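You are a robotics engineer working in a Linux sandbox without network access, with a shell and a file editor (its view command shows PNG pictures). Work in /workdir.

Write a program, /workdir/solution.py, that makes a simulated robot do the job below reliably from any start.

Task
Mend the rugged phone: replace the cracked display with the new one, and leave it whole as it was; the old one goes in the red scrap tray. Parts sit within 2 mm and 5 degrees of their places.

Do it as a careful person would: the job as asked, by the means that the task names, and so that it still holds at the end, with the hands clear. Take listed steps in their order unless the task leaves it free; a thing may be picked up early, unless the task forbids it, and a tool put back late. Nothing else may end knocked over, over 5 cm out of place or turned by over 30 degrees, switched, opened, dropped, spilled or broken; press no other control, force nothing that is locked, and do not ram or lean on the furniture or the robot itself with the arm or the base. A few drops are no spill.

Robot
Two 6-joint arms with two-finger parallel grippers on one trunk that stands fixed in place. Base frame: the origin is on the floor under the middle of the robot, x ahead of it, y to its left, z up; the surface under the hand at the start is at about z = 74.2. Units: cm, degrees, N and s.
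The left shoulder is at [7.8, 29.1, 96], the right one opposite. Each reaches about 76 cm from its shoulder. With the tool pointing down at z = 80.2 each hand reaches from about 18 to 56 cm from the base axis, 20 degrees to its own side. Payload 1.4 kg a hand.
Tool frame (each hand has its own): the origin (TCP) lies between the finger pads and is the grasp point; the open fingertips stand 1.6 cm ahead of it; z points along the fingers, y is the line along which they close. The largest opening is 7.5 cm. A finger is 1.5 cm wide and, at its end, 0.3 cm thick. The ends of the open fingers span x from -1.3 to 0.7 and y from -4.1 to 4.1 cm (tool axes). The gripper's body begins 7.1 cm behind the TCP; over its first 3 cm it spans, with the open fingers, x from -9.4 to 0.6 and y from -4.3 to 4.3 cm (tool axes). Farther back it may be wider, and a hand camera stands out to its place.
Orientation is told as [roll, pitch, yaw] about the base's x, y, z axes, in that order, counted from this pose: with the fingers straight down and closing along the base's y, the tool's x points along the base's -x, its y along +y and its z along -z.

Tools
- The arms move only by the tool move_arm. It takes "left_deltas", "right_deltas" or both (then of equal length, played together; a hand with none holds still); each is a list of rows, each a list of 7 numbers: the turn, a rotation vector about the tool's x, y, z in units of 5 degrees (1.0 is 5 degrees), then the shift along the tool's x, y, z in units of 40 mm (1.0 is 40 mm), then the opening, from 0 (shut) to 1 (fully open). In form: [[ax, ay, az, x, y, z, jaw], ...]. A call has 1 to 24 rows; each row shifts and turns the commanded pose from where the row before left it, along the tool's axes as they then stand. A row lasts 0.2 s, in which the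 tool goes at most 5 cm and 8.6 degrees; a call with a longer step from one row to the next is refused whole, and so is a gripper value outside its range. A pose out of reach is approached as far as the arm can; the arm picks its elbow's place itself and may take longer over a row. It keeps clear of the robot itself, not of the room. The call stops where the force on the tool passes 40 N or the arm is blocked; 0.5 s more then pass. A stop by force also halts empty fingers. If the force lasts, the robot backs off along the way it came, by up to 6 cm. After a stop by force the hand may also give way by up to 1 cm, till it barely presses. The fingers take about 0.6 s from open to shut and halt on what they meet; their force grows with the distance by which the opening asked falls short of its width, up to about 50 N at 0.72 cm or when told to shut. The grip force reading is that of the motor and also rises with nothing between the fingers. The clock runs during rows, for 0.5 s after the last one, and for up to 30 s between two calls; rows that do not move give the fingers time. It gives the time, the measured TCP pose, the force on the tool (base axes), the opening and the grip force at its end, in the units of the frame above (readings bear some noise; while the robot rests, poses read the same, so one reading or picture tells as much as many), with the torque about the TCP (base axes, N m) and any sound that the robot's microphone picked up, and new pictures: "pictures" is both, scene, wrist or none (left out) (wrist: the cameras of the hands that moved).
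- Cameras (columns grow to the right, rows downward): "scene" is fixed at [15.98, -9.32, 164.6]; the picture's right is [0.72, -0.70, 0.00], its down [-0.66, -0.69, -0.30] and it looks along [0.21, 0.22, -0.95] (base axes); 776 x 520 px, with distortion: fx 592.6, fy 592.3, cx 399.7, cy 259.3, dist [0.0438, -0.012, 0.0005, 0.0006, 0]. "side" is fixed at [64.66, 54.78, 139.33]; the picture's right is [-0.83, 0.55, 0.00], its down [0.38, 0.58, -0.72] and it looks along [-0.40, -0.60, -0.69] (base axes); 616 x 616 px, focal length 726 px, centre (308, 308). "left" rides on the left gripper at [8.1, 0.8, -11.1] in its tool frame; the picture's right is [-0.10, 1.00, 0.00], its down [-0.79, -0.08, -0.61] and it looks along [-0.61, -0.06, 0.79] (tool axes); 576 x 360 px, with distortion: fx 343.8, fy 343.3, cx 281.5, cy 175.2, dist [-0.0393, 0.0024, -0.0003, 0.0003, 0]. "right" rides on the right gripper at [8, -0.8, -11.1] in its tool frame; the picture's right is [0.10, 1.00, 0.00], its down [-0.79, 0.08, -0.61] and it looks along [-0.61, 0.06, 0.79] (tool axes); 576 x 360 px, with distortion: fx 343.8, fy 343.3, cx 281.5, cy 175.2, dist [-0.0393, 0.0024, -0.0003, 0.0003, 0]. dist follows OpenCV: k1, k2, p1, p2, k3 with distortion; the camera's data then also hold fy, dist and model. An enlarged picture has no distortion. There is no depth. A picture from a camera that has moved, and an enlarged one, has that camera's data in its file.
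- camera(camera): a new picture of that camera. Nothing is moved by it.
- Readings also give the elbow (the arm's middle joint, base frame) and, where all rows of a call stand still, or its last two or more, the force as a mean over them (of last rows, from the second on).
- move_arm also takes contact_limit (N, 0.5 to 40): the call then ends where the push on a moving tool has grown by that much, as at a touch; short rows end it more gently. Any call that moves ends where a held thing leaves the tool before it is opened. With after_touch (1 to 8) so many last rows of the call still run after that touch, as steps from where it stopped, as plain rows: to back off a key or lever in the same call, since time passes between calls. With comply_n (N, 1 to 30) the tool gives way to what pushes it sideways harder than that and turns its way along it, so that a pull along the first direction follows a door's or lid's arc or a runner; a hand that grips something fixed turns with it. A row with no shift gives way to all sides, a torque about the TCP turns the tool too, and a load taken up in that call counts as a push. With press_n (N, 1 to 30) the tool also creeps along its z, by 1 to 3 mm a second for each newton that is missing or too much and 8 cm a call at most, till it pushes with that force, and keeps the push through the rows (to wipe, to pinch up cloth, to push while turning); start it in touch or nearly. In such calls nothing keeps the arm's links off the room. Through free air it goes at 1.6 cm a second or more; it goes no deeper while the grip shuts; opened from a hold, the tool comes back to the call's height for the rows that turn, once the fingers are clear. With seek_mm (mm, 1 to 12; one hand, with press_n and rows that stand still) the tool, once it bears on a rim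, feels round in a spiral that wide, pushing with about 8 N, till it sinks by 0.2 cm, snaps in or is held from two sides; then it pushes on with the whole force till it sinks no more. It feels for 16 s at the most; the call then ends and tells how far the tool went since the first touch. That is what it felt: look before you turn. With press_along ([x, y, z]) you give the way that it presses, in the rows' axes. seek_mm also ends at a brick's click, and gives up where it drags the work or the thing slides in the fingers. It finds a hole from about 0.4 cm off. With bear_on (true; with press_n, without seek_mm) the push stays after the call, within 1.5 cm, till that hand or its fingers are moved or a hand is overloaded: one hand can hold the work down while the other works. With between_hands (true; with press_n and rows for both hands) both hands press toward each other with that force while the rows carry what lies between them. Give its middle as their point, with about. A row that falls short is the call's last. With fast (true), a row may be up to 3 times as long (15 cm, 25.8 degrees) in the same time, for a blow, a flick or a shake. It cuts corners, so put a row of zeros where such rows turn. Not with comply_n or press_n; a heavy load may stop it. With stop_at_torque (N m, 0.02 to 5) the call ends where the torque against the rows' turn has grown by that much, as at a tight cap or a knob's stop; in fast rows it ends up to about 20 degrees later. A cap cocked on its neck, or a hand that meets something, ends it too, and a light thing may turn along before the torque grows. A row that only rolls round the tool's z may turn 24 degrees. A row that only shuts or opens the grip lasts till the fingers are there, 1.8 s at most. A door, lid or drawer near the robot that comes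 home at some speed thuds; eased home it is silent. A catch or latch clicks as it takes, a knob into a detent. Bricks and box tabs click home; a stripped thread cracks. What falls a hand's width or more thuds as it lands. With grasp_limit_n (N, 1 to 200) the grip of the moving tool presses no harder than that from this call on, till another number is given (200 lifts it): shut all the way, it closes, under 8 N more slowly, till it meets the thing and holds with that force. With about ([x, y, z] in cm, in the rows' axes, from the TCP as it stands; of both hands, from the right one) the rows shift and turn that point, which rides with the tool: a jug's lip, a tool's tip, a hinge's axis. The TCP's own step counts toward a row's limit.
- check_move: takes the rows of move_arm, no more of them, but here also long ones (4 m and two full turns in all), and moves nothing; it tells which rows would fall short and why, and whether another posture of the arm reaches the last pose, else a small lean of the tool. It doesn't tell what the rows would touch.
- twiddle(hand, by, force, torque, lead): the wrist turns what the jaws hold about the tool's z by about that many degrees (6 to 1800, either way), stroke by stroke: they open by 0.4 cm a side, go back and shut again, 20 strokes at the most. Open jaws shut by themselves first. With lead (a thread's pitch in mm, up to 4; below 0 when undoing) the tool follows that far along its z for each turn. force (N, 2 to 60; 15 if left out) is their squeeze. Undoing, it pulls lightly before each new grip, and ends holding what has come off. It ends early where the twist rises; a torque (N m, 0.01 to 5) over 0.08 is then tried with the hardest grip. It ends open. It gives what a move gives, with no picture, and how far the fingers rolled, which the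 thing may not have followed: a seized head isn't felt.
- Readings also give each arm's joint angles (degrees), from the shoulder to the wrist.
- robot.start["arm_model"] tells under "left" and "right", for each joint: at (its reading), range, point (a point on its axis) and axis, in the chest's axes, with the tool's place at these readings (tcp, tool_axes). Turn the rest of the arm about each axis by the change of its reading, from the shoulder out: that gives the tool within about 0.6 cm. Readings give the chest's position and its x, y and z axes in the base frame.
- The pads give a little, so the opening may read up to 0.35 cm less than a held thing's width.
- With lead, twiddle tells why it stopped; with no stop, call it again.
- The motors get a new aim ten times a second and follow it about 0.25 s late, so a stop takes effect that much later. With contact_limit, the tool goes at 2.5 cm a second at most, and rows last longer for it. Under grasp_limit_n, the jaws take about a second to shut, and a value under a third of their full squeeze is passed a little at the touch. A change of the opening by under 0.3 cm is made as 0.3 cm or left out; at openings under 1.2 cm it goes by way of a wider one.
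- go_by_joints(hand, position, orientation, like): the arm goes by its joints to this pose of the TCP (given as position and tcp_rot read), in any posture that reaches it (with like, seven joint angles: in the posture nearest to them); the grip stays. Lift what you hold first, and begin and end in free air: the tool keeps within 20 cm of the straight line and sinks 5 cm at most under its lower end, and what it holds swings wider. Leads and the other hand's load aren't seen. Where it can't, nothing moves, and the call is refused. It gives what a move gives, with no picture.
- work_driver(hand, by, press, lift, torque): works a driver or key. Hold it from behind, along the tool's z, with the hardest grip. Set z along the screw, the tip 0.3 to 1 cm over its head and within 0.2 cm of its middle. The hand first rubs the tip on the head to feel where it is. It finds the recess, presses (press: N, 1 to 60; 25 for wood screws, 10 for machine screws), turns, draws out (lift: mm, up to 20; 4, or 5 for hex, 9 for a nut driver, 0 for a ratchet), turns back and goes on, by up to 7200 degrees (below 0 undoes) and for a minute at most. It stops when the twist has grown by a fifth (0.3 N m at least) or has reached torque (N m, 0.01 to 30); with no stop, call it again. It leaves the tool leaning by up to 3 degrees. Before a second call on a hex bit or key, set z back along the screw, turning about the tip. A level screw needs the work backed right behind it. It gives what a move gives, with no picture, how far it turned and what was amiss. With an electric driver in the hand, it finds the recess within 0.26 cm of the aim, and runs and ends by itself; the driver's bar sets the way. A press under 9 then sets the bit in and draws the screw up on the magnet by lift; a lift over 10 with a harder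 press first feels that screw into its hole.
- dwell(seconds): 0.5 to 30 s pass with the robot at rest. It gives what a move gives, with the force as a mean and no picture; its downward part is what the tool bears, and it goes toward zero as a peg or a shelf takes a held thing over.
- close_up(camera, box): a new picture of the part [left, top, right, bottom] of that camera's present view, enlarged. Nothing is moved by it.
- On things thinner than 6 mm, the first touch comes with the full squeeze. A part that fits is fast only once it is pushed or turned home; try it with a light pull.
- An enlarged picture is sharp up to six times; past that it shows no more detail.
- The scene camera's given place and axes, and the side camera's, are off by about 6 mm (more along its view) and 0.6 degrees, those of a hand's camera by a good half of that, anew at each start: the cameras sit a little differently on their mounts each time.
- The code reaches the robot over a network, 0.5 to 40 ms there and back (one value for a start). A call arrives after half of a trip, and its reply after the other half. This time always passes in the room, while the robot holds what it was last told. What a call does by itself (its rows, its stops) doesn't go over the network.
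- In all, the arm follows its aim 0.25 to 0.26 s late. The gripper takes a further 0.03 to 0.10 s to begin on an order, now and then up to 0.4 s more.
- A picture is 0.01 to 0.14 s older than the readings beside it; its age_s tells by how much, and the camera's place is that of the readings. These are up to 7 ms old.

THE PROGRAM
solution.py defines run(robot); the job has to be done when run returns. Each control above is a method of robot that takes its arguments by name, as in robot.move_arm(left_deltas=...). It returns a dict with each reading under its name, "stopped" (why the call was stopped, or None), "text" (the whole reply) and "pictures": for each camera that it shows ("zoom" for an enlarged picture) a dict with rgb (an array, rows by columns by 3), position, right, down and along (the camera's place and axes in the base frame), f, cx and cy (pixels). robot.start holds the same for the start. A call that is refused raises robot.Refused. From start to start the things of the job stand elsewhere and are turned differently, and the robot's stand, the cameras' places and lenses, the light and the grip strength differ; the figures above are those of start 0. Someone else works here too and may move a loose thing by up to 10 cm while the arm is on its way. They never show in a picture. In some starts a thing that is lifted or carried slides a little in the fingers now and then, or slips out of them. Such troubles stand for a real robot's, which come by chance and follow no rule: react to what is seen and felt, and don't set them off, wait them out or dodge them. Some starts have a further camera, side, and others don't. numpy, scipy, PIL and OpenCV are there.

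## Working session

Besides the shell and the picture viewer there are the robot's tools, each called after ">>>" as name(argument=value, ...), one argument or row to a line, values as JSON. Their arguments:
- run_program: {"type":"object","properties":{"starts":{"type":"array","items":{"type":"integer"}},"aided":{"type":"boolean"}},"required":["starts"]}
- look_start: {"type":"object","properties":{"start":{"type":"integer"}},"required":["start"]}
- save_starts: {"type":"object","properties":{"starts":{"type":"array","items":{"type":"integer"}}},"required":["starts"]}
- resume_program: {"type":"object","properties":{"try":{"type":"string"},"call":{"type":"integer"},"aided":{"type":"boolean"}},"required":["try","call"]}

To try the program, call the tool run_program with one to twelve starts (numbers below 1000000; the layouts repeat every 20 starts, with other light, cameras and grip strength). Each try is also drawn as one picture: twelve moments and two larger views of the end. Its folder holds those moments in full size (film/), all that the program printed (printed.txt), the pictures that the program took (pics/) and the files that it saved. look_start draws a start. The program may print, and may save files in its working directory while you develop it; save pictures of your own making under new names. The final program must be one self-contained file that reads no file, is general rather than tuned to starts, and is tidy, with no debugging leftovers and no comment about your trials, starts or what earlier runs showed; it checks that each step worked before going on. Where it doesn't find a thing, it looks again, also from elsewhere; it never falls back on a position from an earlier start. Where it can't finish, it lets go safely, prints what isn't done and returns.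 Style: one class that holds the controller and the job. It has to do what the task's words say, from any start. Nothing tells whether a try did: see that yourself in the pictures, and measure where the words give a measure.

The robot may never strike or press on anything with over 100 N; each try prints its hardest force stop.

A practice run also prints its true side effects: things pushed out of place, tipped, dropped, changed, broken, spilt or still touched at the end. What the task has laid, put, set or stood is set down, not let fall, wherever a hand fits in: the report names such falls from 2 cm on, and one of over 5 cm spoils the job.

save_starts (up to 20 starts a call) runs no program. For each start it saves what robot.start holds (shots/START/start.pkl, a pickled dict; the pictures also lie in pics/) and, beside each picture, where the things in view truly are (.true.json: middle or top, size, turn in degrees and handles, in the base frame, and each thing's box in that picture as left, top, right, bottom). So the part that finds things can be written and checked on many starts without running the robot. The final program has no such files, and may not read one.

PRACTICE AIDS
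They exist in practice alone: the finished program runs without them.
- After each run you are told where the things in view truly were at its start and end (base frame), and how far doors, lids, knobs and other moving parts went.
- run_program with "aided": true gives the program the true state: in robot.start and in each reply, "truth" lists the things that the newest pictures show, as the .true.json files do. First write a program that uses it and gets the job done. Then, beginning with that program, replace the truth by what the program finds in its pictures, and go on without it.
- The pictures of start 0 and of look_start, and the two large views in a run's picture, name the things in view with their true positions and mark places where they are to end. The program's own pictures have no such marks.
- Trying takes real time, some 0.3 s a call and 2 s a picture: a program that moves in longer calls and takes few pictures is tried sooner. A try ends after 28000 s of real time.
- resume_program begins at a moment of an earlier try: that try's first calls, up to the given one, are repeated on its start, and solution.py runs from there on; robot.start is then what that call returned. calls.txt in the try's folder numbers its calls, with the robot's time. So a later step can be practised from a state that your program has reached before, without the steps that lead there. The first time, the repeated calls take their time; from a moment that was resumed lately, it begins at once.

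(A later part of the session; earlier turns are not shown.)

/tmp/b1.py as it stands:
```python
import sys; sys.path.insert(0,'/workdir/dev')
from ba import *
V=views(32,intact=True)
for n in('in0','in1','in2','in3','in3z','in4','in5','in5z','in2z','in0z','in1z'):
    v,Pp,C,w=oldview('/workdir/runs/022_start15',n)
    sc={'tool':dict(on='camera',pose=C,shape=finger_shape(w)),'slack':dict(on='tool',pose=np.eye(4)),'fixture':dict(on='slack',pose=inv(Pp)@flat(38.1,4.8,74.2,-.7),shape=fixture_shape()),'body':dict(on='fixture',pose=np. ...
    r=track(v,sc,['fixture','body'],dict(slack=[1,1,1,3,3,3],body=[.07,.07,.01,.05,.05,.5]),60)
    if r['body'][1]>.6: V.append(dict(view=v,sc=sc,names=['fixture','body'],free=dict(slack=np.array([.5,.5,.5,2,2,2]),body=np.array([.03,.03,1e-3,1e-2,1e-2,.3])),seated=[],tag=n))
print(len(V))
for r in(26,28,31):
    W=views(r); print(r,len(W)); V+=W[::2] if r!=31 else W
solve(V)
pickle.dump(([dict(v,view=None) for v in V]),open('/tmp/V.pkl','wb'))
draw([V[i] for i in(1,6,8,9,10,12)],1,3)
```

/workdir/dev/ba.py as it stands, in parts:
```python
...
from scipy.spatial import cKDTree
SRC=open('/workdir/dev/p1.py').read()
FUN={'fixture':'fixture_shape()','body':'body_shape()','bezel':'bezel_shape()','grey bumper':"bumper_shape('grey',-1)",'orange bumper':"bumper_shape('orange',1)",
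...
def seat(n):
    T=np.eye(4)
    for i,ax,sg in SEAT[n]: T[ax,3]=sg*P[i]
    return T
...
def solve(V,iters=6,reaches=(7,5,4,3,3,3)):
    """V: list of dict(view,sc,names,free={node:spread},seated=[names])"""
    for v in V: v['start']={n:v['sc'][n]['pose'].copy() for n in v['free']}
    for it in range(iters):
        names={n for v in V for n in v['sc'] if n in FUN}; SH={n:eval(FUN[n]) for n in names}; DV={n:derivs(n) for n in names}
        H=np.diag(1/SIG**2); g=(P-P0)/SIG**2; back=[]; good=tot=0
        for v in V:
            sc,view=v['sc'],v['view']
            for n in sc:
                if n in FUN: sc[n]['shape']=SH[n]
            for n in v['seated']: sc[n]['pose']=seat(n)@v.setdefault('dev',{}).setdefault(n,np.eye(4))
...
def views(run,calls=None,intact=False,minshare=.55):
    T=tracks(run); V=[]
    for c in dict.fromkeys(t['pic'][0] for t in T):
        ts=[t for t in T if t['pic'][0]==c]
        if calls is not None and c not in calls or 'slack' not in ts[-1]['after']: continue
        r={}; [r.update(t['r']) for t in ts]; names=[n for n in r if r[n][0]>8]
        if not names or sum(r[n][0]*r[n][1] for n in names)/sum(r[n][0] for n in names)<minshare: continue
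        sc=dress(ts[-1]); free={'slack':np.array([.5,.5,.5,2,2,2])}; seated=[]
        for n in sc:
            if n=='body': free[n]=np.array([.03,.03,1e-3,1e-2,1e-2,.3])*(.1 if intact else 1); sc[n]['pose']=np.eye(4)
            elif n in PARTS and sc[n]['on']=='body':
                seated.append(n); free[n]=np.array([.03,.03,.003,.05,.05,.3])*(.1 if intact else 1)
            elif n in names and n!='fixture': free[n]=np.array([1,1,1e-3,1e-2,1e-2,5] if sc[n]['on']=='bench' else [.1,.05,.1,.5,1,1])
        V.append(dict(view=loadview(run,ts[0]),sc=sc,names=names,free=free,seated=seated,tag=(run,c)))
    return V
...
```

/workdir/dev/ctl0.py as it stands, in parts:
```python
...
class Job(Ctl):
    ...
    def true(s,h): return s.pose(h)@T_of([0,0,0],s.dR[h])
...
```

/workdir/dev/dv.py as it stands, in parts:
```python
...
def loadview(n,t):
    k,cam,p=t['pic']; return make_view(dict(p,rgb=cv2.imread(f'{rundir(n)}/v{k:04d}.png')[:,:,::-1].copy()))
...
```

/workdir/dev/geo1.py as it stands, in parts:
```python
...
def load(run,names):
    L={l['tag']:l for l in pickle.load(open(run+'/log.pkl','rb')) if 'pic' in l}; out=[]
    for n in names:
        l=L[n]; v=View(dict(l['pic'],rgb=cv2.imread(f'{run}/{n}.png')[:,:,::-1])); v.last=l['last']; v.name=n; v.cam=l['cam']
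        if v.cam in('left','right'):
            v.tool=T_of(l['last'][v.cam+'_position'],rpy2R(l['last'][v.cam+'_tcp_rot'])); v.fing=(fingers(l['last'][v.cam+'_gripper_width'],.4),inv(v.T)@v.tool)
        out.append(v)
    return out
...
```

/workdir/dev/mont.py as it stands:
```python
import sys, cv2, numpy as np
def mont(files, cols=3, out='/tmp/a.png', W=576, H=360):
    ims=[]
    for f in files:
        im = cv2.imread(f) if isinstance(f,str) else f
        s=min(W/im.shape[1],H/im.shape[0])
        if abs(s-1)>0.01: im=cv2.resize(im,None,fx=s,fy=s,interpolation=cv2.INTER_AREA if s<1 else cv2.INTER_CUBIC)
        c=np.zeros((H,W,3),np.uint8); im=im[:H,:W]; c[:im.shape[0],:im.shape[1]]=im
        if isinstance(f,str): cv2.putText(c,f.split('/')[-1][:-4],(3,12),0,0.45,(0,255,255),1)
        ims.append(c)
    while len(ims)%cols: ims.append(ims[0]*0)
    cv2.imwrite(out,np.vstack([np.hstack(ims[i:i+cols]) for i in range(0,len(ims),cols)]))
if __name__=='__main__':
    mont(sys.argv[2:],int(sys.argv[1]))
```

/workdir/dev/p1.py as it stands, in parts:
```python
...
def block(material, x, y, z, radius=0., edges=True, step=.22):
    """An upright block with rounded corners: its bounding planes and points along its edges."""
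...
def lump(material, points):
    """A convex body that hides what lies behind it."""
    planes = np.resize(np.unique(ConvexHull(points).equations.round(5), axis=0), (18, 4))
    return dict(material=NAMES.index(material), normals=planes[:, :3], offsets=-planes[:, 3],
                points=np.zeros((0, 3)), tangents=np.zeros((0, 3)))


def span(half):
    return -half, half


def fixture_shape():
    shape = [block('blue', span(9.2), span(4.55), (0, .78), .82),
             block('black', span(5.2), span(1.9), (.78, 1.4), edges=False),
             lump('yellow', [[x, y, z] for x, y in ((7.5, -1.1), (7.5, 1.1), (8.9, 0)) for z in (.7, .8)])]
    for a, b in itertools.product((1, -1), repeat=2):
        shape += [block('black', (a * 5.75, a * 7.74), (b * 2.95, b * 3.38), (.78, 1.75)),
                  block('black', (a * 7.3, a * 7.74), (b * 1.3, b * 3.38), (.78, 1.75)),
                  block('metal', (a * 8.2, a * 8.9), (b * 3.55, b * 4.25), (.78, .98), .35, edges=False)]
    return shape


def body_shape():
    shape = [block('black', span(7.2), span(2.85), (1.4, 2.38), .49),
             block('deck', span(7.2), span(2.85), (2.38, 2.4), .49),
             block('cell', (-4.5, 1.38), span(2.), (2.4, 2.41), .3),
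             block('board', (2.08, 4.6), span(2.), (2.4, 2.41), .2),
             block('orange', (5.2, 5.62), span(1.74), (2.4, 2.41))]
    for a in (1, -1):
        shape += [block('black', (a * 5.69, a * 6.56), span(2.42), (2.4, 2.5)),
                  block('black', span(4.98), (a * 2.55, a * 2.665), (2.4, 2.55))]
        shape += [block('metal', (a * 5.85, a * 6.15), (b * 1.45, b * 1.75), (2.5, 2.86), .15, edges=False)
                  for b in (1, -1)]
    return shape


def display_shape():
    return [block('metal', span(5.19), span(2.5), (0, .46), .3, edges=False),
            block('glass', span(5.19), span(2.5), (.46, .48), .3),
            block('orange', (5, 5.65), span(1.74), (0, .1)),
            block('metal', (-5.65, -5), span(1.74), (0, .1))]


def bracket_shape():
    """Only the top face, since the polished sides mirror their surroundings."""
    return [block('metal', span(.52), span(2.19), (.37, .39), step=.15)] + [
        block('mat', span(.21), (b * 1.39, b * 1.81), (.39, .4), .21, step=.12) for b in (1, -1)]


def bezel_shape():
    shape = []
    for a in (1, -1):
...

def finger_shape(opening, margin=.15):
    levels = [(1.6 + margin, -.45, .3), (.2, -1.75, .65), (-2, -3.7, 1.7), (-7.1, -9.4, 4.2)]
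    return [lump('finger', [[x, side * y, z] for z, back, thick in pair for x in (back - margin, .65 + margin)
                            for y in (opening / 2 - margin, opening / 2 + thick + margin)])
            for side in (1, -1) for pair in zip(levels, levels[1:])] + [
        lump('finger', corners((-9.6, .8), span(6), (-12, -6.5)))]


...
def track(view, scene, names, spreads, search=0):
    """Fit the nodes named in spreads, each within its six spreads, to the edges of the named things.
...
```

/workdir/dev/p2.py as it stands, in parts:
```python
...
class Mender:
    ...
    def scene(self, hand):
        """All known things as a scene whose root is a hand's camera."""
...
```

View /tmp/a.png

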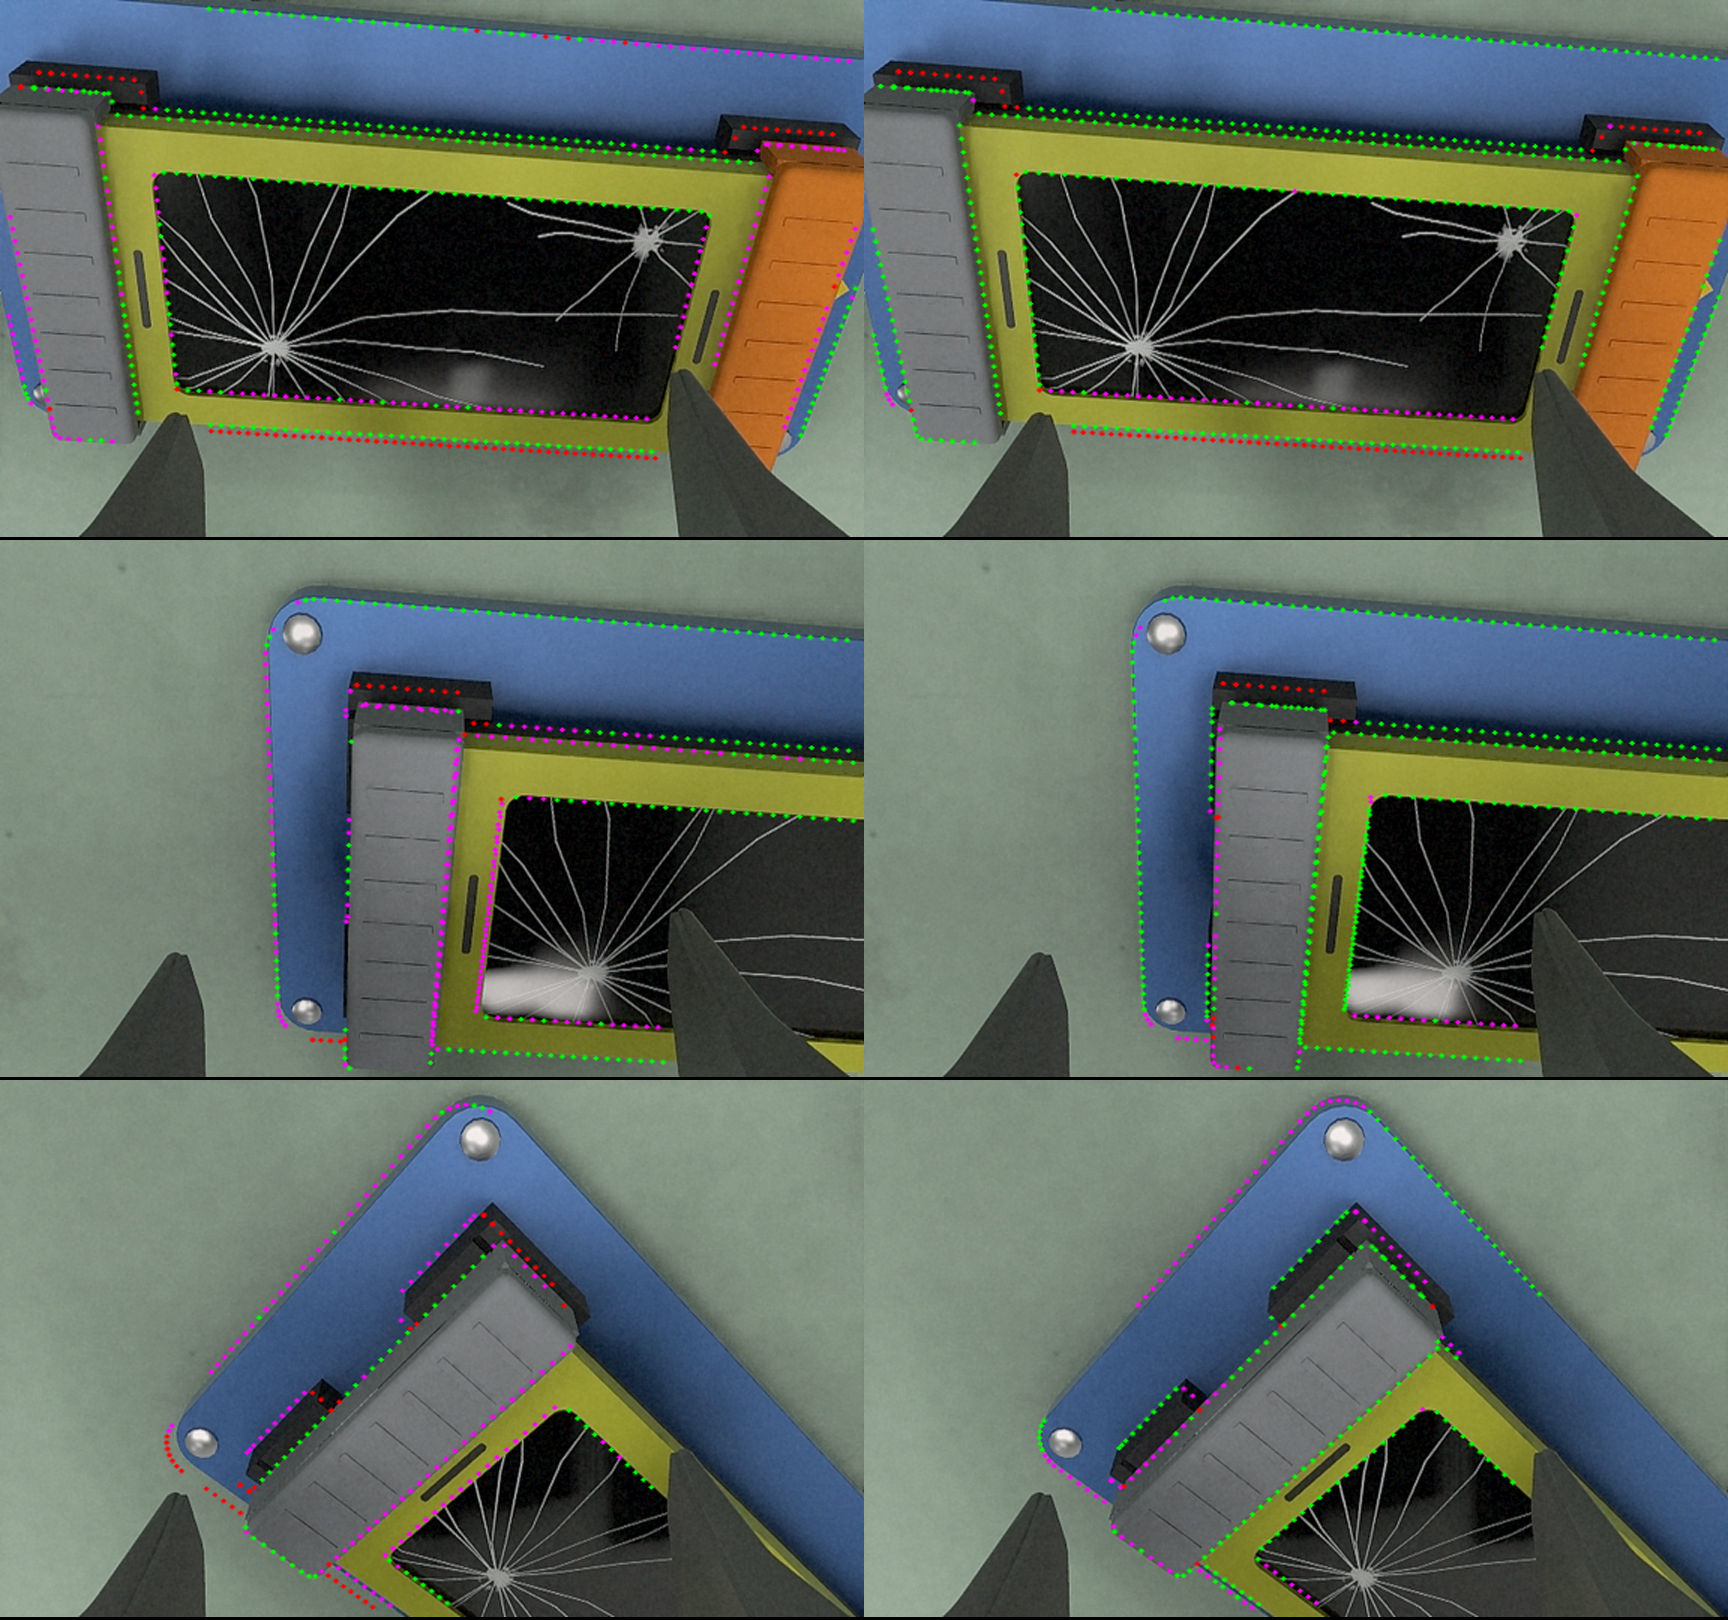

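```bash
cd /workdir; python3 - <<'E'
s=open('dev/ba.py').read()
s=s.replace("""        V.append(dict(view=loadview(run,ts[0]),sc=sc,names=names,free=free,seated=seated,tag=(run,c)))""","""        view=loadview(run,ts[0]); ph=[n for n in names if n in('fixture','body') or n in seated]
        if 'body' in ph or seated:
            sc['body']['pose']=np.eye(4) if intact else ts[-1]['after']['body']['pose']
            for n in seated: sc[n]['pose']=seat(n)
            track(view,sc,ph or ['body'],dict(slack=[.5,.5,.5,2,2,2]),24)
        V.append(dict(view=view,sc=sc,names=names,free=free,seated=seated,tag=(run,c)))""")
s=s.replace("v['start']={n:v['sc'][n]['pose'].copy() for n in v['free']}","v['start']={n:np.eye(4) if n=='body' else v['sc'][n]['pose'].copy() for n in v['free']}")
s=s.replace("free[n]=np.array([.03,.03,1e-3,1e-2,1e-2,.3])*(.1 if intact else 1); sc[n]['pose']=np.eye(4)","free[n]=np.array([.05,.05,1e-3,1e-2,1e-2,.4])*(.3 if intact else 1)")
open('dev/ba.py','w').write(s)
E
rm -f /tmp/a.png; time python3 /tmp/b1.py
```

```text
24
26 27
28 39
31 17
iter 0 0.826
iter 1 0.907
iter 2 0.918
iter 3 0.924
iter 4 0.917
iter 5 0.919
bezel_shape 6.7>6.684(15) 2.29>2.292(3) 3.>3.006(3) .52>0.676(14) .7>0.677(13) 5.02>4.982(7) 6.2>6.184(31) 7.2>7.202(39) .48>0.507(15)
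body_shape 2.85>2.843(3) 1.4>1.387(11) 2.38>2.429(7) .49>0.504(6) 2.4>2.434(6) 2.>1.997(29) 4.6>4.587(45) 5.2>5.213(45) 5.69>5.686(6) 6.56>6.556(5) 2.42>2.402(4) 2.5>2.566(11) 2.55>2.518(3) 2.665>2.664(3)
bracket_shape .52>0.524(4) 2.19>2.202(9) .39>0.384(30) .21>0.204(9) 1.39>1.392(8) 1.81>1.820(9) .4>0.390(31)
bumper_shape .82>0.836(4) 3.27>3.277(5) .87>0.982(18) 1.28>1.329(15) .15>0.179(17) .85>0.862(8) 3.05>3.066(12) .84>0.853(12) 3.3>3.309(6)
display_shape 5.19>5.189(22) 2.5>2.508(7) .46>0.429(31) .3>0.285(32) 5.65>5.654(19) 1.74>1.719(7) .1>0.061(25)
fixture_shape 9.2>9.177(9) 4.55>4.534(5) .78>0.833(12) .82>0.789(10) 7.74>7.729(8) 2.95>2.956(6) 3.38>3.381(4) 1.75>1.807(11) 7.3>7.291(10) 1.3>1.182(5)
seat bumperx=6.65>6.650(8) bumperz=2.25>2.245(18) bezelz=2.40>2.410(15) bracketx=6.00>6.005(25) bracketz=2.50>2.491(42) displayz=2.40>2.437(34)
real	0m19.575s
user	0m27.553s
sys	0m0.264s
```

View /tmp/a.png

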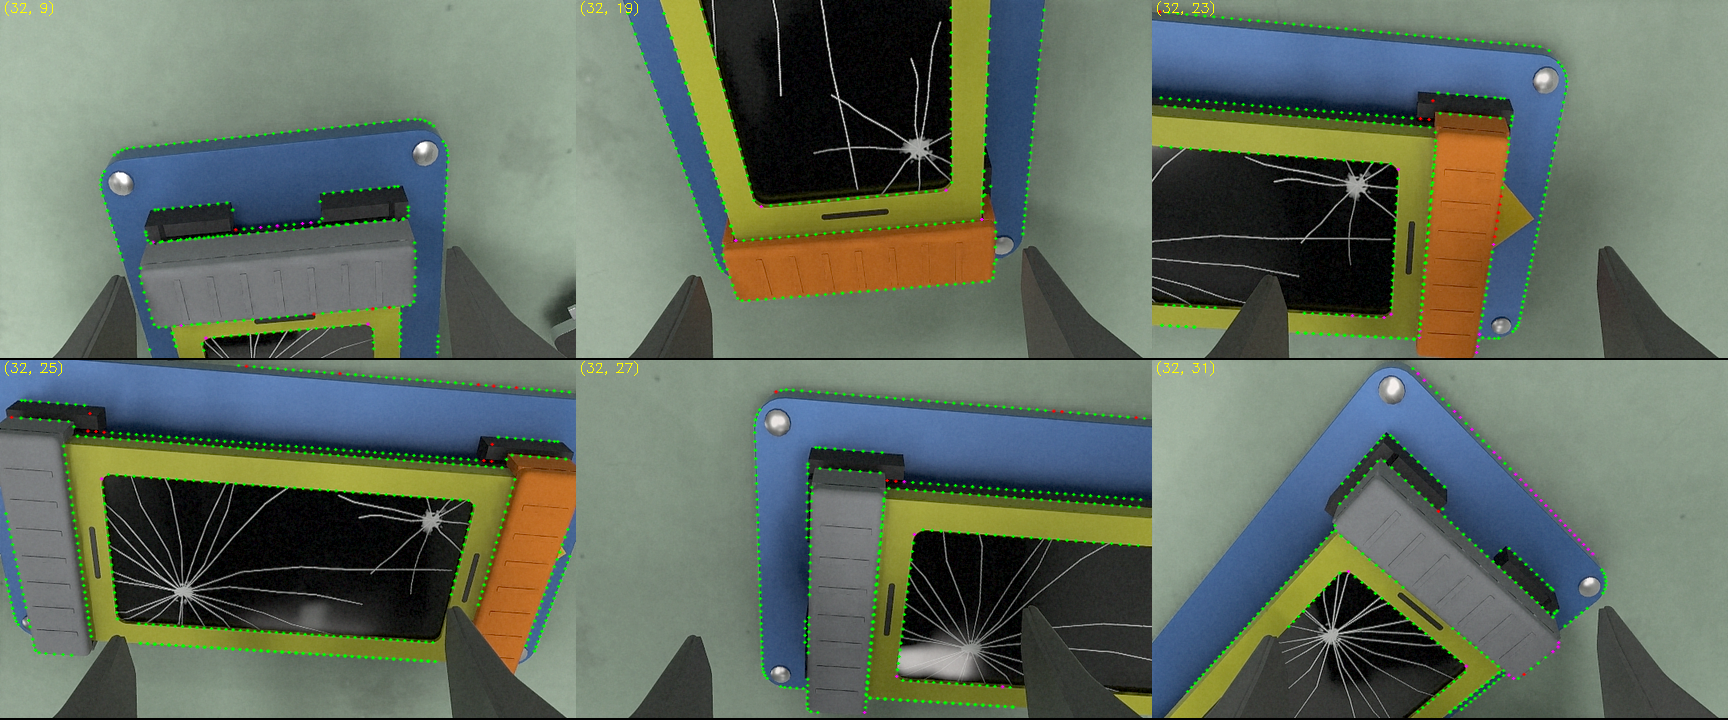

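```bash
cd /workdir; python3 - <<'E'
s=open('dev/p1.py').read()
old=s[s.index('def fixture_shape'):s.index('def finger_shape')]
new='''def fixture_shape():
    shape = [block('blue', span(9.18), span(4.535), (0, .83), .79),
             block('black', span(5.2), span(1.9), (.83, 1.4), edges=False),
             lump('yellow', [[x, y, z] for x, y in ((7.5, -1.1), (7.5, 1.1), (8.9, 0)) for z in (.7, .85)])]
    for a, b in itertools.product((1, -1), repeat=2):
        shape += [block('black', (a * 5.75, a * 7.73), (b * 2.955, b * 3.38), (.83, 1.81)),
                  block('black', (a * 7.29, a * 7.73), (b * 1.18, b * 3.38), (.83, 1.81)),
                  block('metal', (a * 8.2, a * 8.9), (b * 3.55, b * 4.25), (.83, .98), .35, edges=False)]
    return shape


def body_shape():
    shape = [block('black', span(7.2), span(2.845), (1.39, 2.42), .5),
             block('deck', span(7.2), span(2.845), (2.42, 2.43), .5),
             block('cell', (-4.5, 1.38), span(2.), (2.43, 2.44), .3),
             block('board', (2.08, 4.59), span(2.), (2.43, 2.44), .2),
             block('orange', (5.21, 5.62), span(1.72), (2.43, 2.44))]
    for a in (1, -1):
        shape += [block('black', (a * 5.69, a * 6.555), span(2.4), (2.43, 2.55)),
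                  block('black', span(4.98), (a * 2.52, a * 2.665), (2.43, 2.56))]
        shape += [block('metal', (a * 5.85, a * 6.15), (b * 1.45, b * 1.75), (2.55, 2.86), .15, edges=False)
                  for b in (1, -1)]
    return shape


def display_shape():
    return [block('metal', span(5.19), span(2.505), (0, .45), .3, edges=False),
            block('glass', span(5.19), span(2.505), (.45, .47), .3),
            block('orange', (5, 5.65), span(1.72), (0, .08)),
            block('metal', (-5.65, -5), span(1.72), (0, .08))]


def bracket_shape():
    """Only the top face, since the polished sides mirror their surroundings."""
    return [block('metal', span(.52), span(2.2), (.37, .39), step=.15)] + [
        block('mat', span(.205), (b * 1.395, b * 1.805), (.39, .4), .205, step=.12) for b in (1, -1)]


def bezel_shape():
    shape = []
    for a in (1, -1):
        shape += [block('yellow', span(6.7), (a * 2.29, a * 3.005), (.66, .68)),
                  block('yellow', span(6.7), (a * 2.72, a * 3.005), (0, .66)),
                  block('yellow', (a * 4.98, a * 6.7), span(2.5), (.66, .68)),
                  block('yellow', (a * 6.2, a * 7.2), span(3.005), (0, .68), .5),
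                  block('black', (a * 5.36, a * 5.52), span(.8), (.68, .7), edges=False)]
    return shape


def bumper_shape(material, end):
    return [block(material, span(.835), span(3.275), (.98, 1.33), .18),
            block(material, (end * .6, end * .86), span(3.065), (0, .98))] + [
        block(material, (-end * .85, end * .86), (b * 3.065, b * 3.305), (0, .98)) for b in (1, -1)]


'''
open('dev/p1.py','w').write(s.replace(old,new))
E
grep -n -i "pull\|pop\|press\|touch" runs/020_start15/printed.txt | cut -c1-190 | head -40
python3 - <<'E'
import pickle,json,glob,numpy as np
np.set_printoptions(precision=1,suppress=True,linewidth=170)
for i in range(20):
    st=pickle.load(open(f'/workdir/shots/{i}/start.pkl','rb')); T={}
    for f in glob.glob(f'/workdir/shots/{i}/pics/*.true.json'):
        for t in json.load(open(f))['things']: T[t['name']]=t
    L=st['pictures']['left']; S=st['pictures']['scene']
    print(i,T['rugged phone body']['centre'][:2],T['rugged phone body']['yaw'],T['new display']['centre'][:2],round(T['new display']['yaw']+90),'L',round(L['f']),round(L['cx']),round(L['cy']),L['rgb'].shape[:2],'S',np.array(S['position']),round(S['f']),S['rgb'].shape[:2],np.array(st['chest position']),'side' in st['pictures'])
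E
```

```text
2:touch      n=8 t=16 p=[40.08, 3.89, 76.97] e=[-0.39  0.16  0.73 -0.04 -0.39  0.77] F=[-1.9, -1.1, 3.4] w=0.0 g=41.2 
3:press      n=12 t=18 p=[39.73, 3.91, 76.5] e=[  4.18   3.64   8.72  14.61 -12.6    3.67] F=[-1.2, -2.0, 17.2] w=0.0 g=40.9 
9:   HEARD pop
11:pull3.0    n=26 t=34 p=[31.15, 4.89, 78.5] e=[ 0.02  0.    0.02 -0.   -0.1  -0.  ] F=[-1.1, 0.3, -0.3] w=6.55 g=21.1 
12:pull4.5    n=27 t=35 p=[31.14, 4.84, 78.51] e=[ 0.01 -0.05  0.03 -0.   -0.1  -0.  ] F=[-0.8, 1.3, -0.4] w=6.55 g=21.0 
13:pull6.0    n=28 t=36 p=[31.19, 4.9, 78.54] e=[ 0.06  0.01  0.06 -0.1  -0.1   0.08] F=[0.8, -0.9, -2.4] w=6.55 g=21.1 
14:pull7.5    n=29 t=36 p=[31.16, 4.83, 78.79] e=[ 0.03 -0.06  0.31 -0.2  -0.2  -0.04] F=[-1.0, 0.7, -1.6] w=6.55 g=21.1 
15:pull9.0    n=30 t=37 p=[31.21, 4.87, 78.81] e=[ 0.08 -0.02  0.33 -0.2  -0.2   0.06] F=[-0.5, 0.8, -2.6] w=6.55 g=21.4 
16:pull10.5   n=31 t=38 p=[31.21, 4.86, 78.83] e=[ 0.08 -0.03  0.35 -0.2  -0.2   0.16] F=[-0.6, 1.5, -2.4] w=6.55 g=21.7 
17:pull12.0   n=32 t=39 p=[31.25, 4.84, 78.91] e=[ 0.12 -0.05  0.43 -0.3  -0.2   0.13] F=[-0.9, 0.9, -2.5] w=6.55 g=21.1 
18:pull13.5   n=33 t=40 p=[31.23, 4.8, 79.1] e=[ 0.1  -0.09  0.62 -0.3  -0.2   0.13] F=[-1.6, 1.0, -3.2] w=6.55 g=21.0 
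20:touch      n=46 t=65 p=[37.26, 5.12, 77.79] e=[ 0.12 -0.41  0.92  0.53 -0.37 -1.07] F=[-2.1, -3.9, 3.3] w=0.0 g=41.4 
21:press      n=50 t=68 p=[37.36, 4.88, 77.49] e=[  4.37   4.05   7.08   7.27 -14.11  -1.19] F=[-0.8, -1.5, 15.6] w=0.0 g=41.3 
28:pull3.0    n=63 t=84 p=[44.91, 4.83, 78.64] e=[-0.03 -0.03  0.05  0.    0.1   0.  ] F=[-2.2, 1.3, -2.1] w=6.55 g=21.9 
29:pull4.5    n=64 t=84 p=[44.93, 4.86, 78.67] e=[-0.01  0.    0.08 -0.1   0.1   0.  ] F=[-1.2, 0.5, -2.2] w=6.55 g=21.0 
30:   HEARD pop
31:pull6.0    n=65 t=85 p=[44.87, 4.87, 78.7] e=[-0.07  0.01  0.11 -0.1   0.1   0.  ] F=[2.2, -1.8, -0.3] w=6.55 g=21.0 
39:pull3.0    n=88 t=120 p=[44.13, 4.78, 78.36] e=[-0.04  0.01  0.03  0.    0.1   0.  ] F=[-1.3, -0.4, -2.1] w=5.94 g=26.1 
40:pull4.5    n=89 t=121 p=[44.1, 4.8, 78.41] e=[-0.07  0.03  0.08  0.    0.2   0.  ] F=[-1.6, 1.1, -4.0] w=5.94 g=25.8 
41:pull6.0    n=90 t=122 p=[44.1, 4.81, 78.44] e=[-0.07  0.04  0.11  0.    0.2   0.  ] F=[0.3, -1.4, -5.0] w=5.94 g=26.2 
42:   HEARD pop
43:pull7.5    n=91 t=123 p=[44.07, 4.83, 78.67] e=[-0.1   0.06  0.34 -0.1   0.2   0.1 ] F=[1.0, -1.4, -3.8] w=5.94 g=26.0 
0 [38.0, 9.5] -90.0 [38.9, 24.8] 10 L 344 282 175 (360, 576) S [ 16.   -9.3 164.6] 593 (520, 776) [-0.  0. 96.] True
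1 [43.0, -0.5] -90.0 [34.1, 13.3] 28 L 344 282 175 (360, 576) S [  9.7  -3.  165.7] 625 (520, 776) [-0.  0. 96.] True
2 [43.0, -0.5] -90.0 [41.8, 19.1] 20 L 344 282 175 (360, 576) S [ 17.2   1.8 169.6] 584 (520, 776) [ 0.  0. 96.] True
3 [38.0, 9.5] -90.0 [29.5, 27.3] 40 L 344 282 175 (360, 576) S [ 38.7   3.5 169.5] 668 (520, 776) [ 0.  0. 96.] True
4 [38.0, 9.5] -90.0 [48.1, 22.3] -22 L 344 282 175 (360, 576) S [ 20.7  11.  166.5] 560 (520, 776) [-0. -0. 96.] True
5 [38.0, 9.5] -90.0 [41.6, 26.4] -7 L 344 282 175 (360, 576) S [ 15.2   7.  166.8] 701 (520, 776) [-0.  0. 96.] True
6 [38.0, 9.5] -90.0 [26.9, 19.8] 20 L 344 282 175 (360, 576) S [  9.    0.7 163.1] 627 (520, 776) [-0. -0. 96.] True
7 [48.0, 4.5] -90.0 [45.5, 20.0] 31 L 344 282 175 (360, 576) S [ 20.5  -9.7 164.2] 687 (520, 776) [-0. -0. 96.] True
8 [38.0, 14.5] -90.0 [39.9, 35.6] 38 L 344 282 175 (360, 576) S [ -4.8  26.3 203.2] 701 (520, 776) [ 0. -0. 96.] True
9 [38.0, 14.5] -90.0 [35.7, 26.8] -27 L 344 282 175 (360, 576) S [ 55.4   2.7 163.2] 610 (520, 776) [-0.  0. 96.] True
10 [43.0, 4.5] -90.0 [46.6, 19.2] -21 L 344 282 175 (360, 576) S [ 60.2 -19.1 166.6] 557 (520, 776) [ 0. -0. 96.] True
11 [43.0, 9.5] -90.0 [51.0, 28.5] 39 L 344 282 175 (360, 576) S [ 50.9   7.8 168.1] 623 (520, 776) [ 0. -0. 96.] True
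12 [48.0, 14.5] -90.0 [35.9, 26.8] -30 L 344 282 175 (360, 576) S [ 50.9   3.2 171.6] 481 (520, 776) [ 0.  0. 96.] True
13 [43.0, 19.5] -90.0 [32.9, 32.8] 16 L 344 282 175 (360, 576) S [ 19.9  14.8 164.5] 577 (520, 776) [-0. -0. 96.] True
14 [43.0, 9.5] -90.0 [45.7, 27.4] 13 L 344 282 175 (360, 576) S [ 25.6  -6.7 165.4] 568 (520, 776) [ 0.  0. 96.] True
15 [38.0, 4.5] -90.0 [38.8, 16.9] 27 L 344 282 175 (360, 576) S [  9.2  19.6 171.7] 701 (520, 776) [ 0. -0. 96.] True
16 [38.0, 9.5] -90.0 [38.7, 29.2] 41 L 344 282 175 (360, 576) S [ 30.6   0.7 169. ] 646 (520, 776) [ 0. -0. 96.] True
17 [43.0, 9.5] -90.0 [44.5, 28.4] 11 L 344 282 175 (360, 576) S [ 20.9   3.6 169.8] 609 (520, 776) [ 0.  0. 96.] True
18 [38.0, 4.5] -90.0 [27.8, 15.9] 37 L 344 282 175 (360, 576) S [ 15.5  -1.4 201.8] 701 (520, 776) [-0. -0. 96.] True
19 [43.0, -0.5] -90.0 [44.5, 12.2] -11 L 344 282 175 (360, 576) S [ 51.5 -19.1 164.1] 595 (520, 776) [ 0. -0. 96.] True
```

```bash
cd /workdir; rm -f /tmp/a.png; python3 - <<'E'
import sys,glob; sys.path.insert(0,'dev')
from mont import mont
import cv2
mont([cv2.imread(glob.glob(f'shots/{i}/pics/*scene.png')[0]) for i in (1,4,8,9,10,12,13,16,18)],3,W=582,H=390)
E
grep -h -o "STOPPED.*" runs/*/printed.txt | sort | uniq -c; grep -h -o "HEARD.*" runs/*/printed.txt | sort | uniq -c; python3 -c "
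import pickle,numpy as np
st=pickle.load(open('shots/0/start.pkl','rb')); print(np.array(st['arm_model']['left']['range']),np.array(st['arm_model']['right']['range']).T)"
```

```text
      2 STOPPED stopped in row 1 (right hand): the arm was blocked (hand on something outside); the commanded pose is now the measured one
      5 STOPPED stopped in row 1 (right hand): the arm was blocked; the commanded pose is now the measured one
      1 STOPPED stopped in row 10 (right hand): the arm was blocked; the commanded pose is now the measured one
      1 STOPPED stopped in row 3 (right hand): the arm was blocked; the commanded pose is now the measured one
      1 STOPPED stopped in row 4 (left hand): the held thing left the tool; the commanded pose is now the measured one
      1 STOPPED stopped in row 4 (right hand): the arm was blocked; the commanded pose is now the measured one
     11 HEARD pop
      1 HEARD pop, pop
      5 HEARD snap
[[-148.  173.]
 [ -88.  118.]
 [   0.    0.]
 [   2.  175.]
 [ -88.   88.]
 [   2.  178.]
 [-118.  118.]] [[-148.  -88.    0.    2.  -88.    2. -118.]
 [ 173.  118.    0.  175.   88.  178.  118.]]
```

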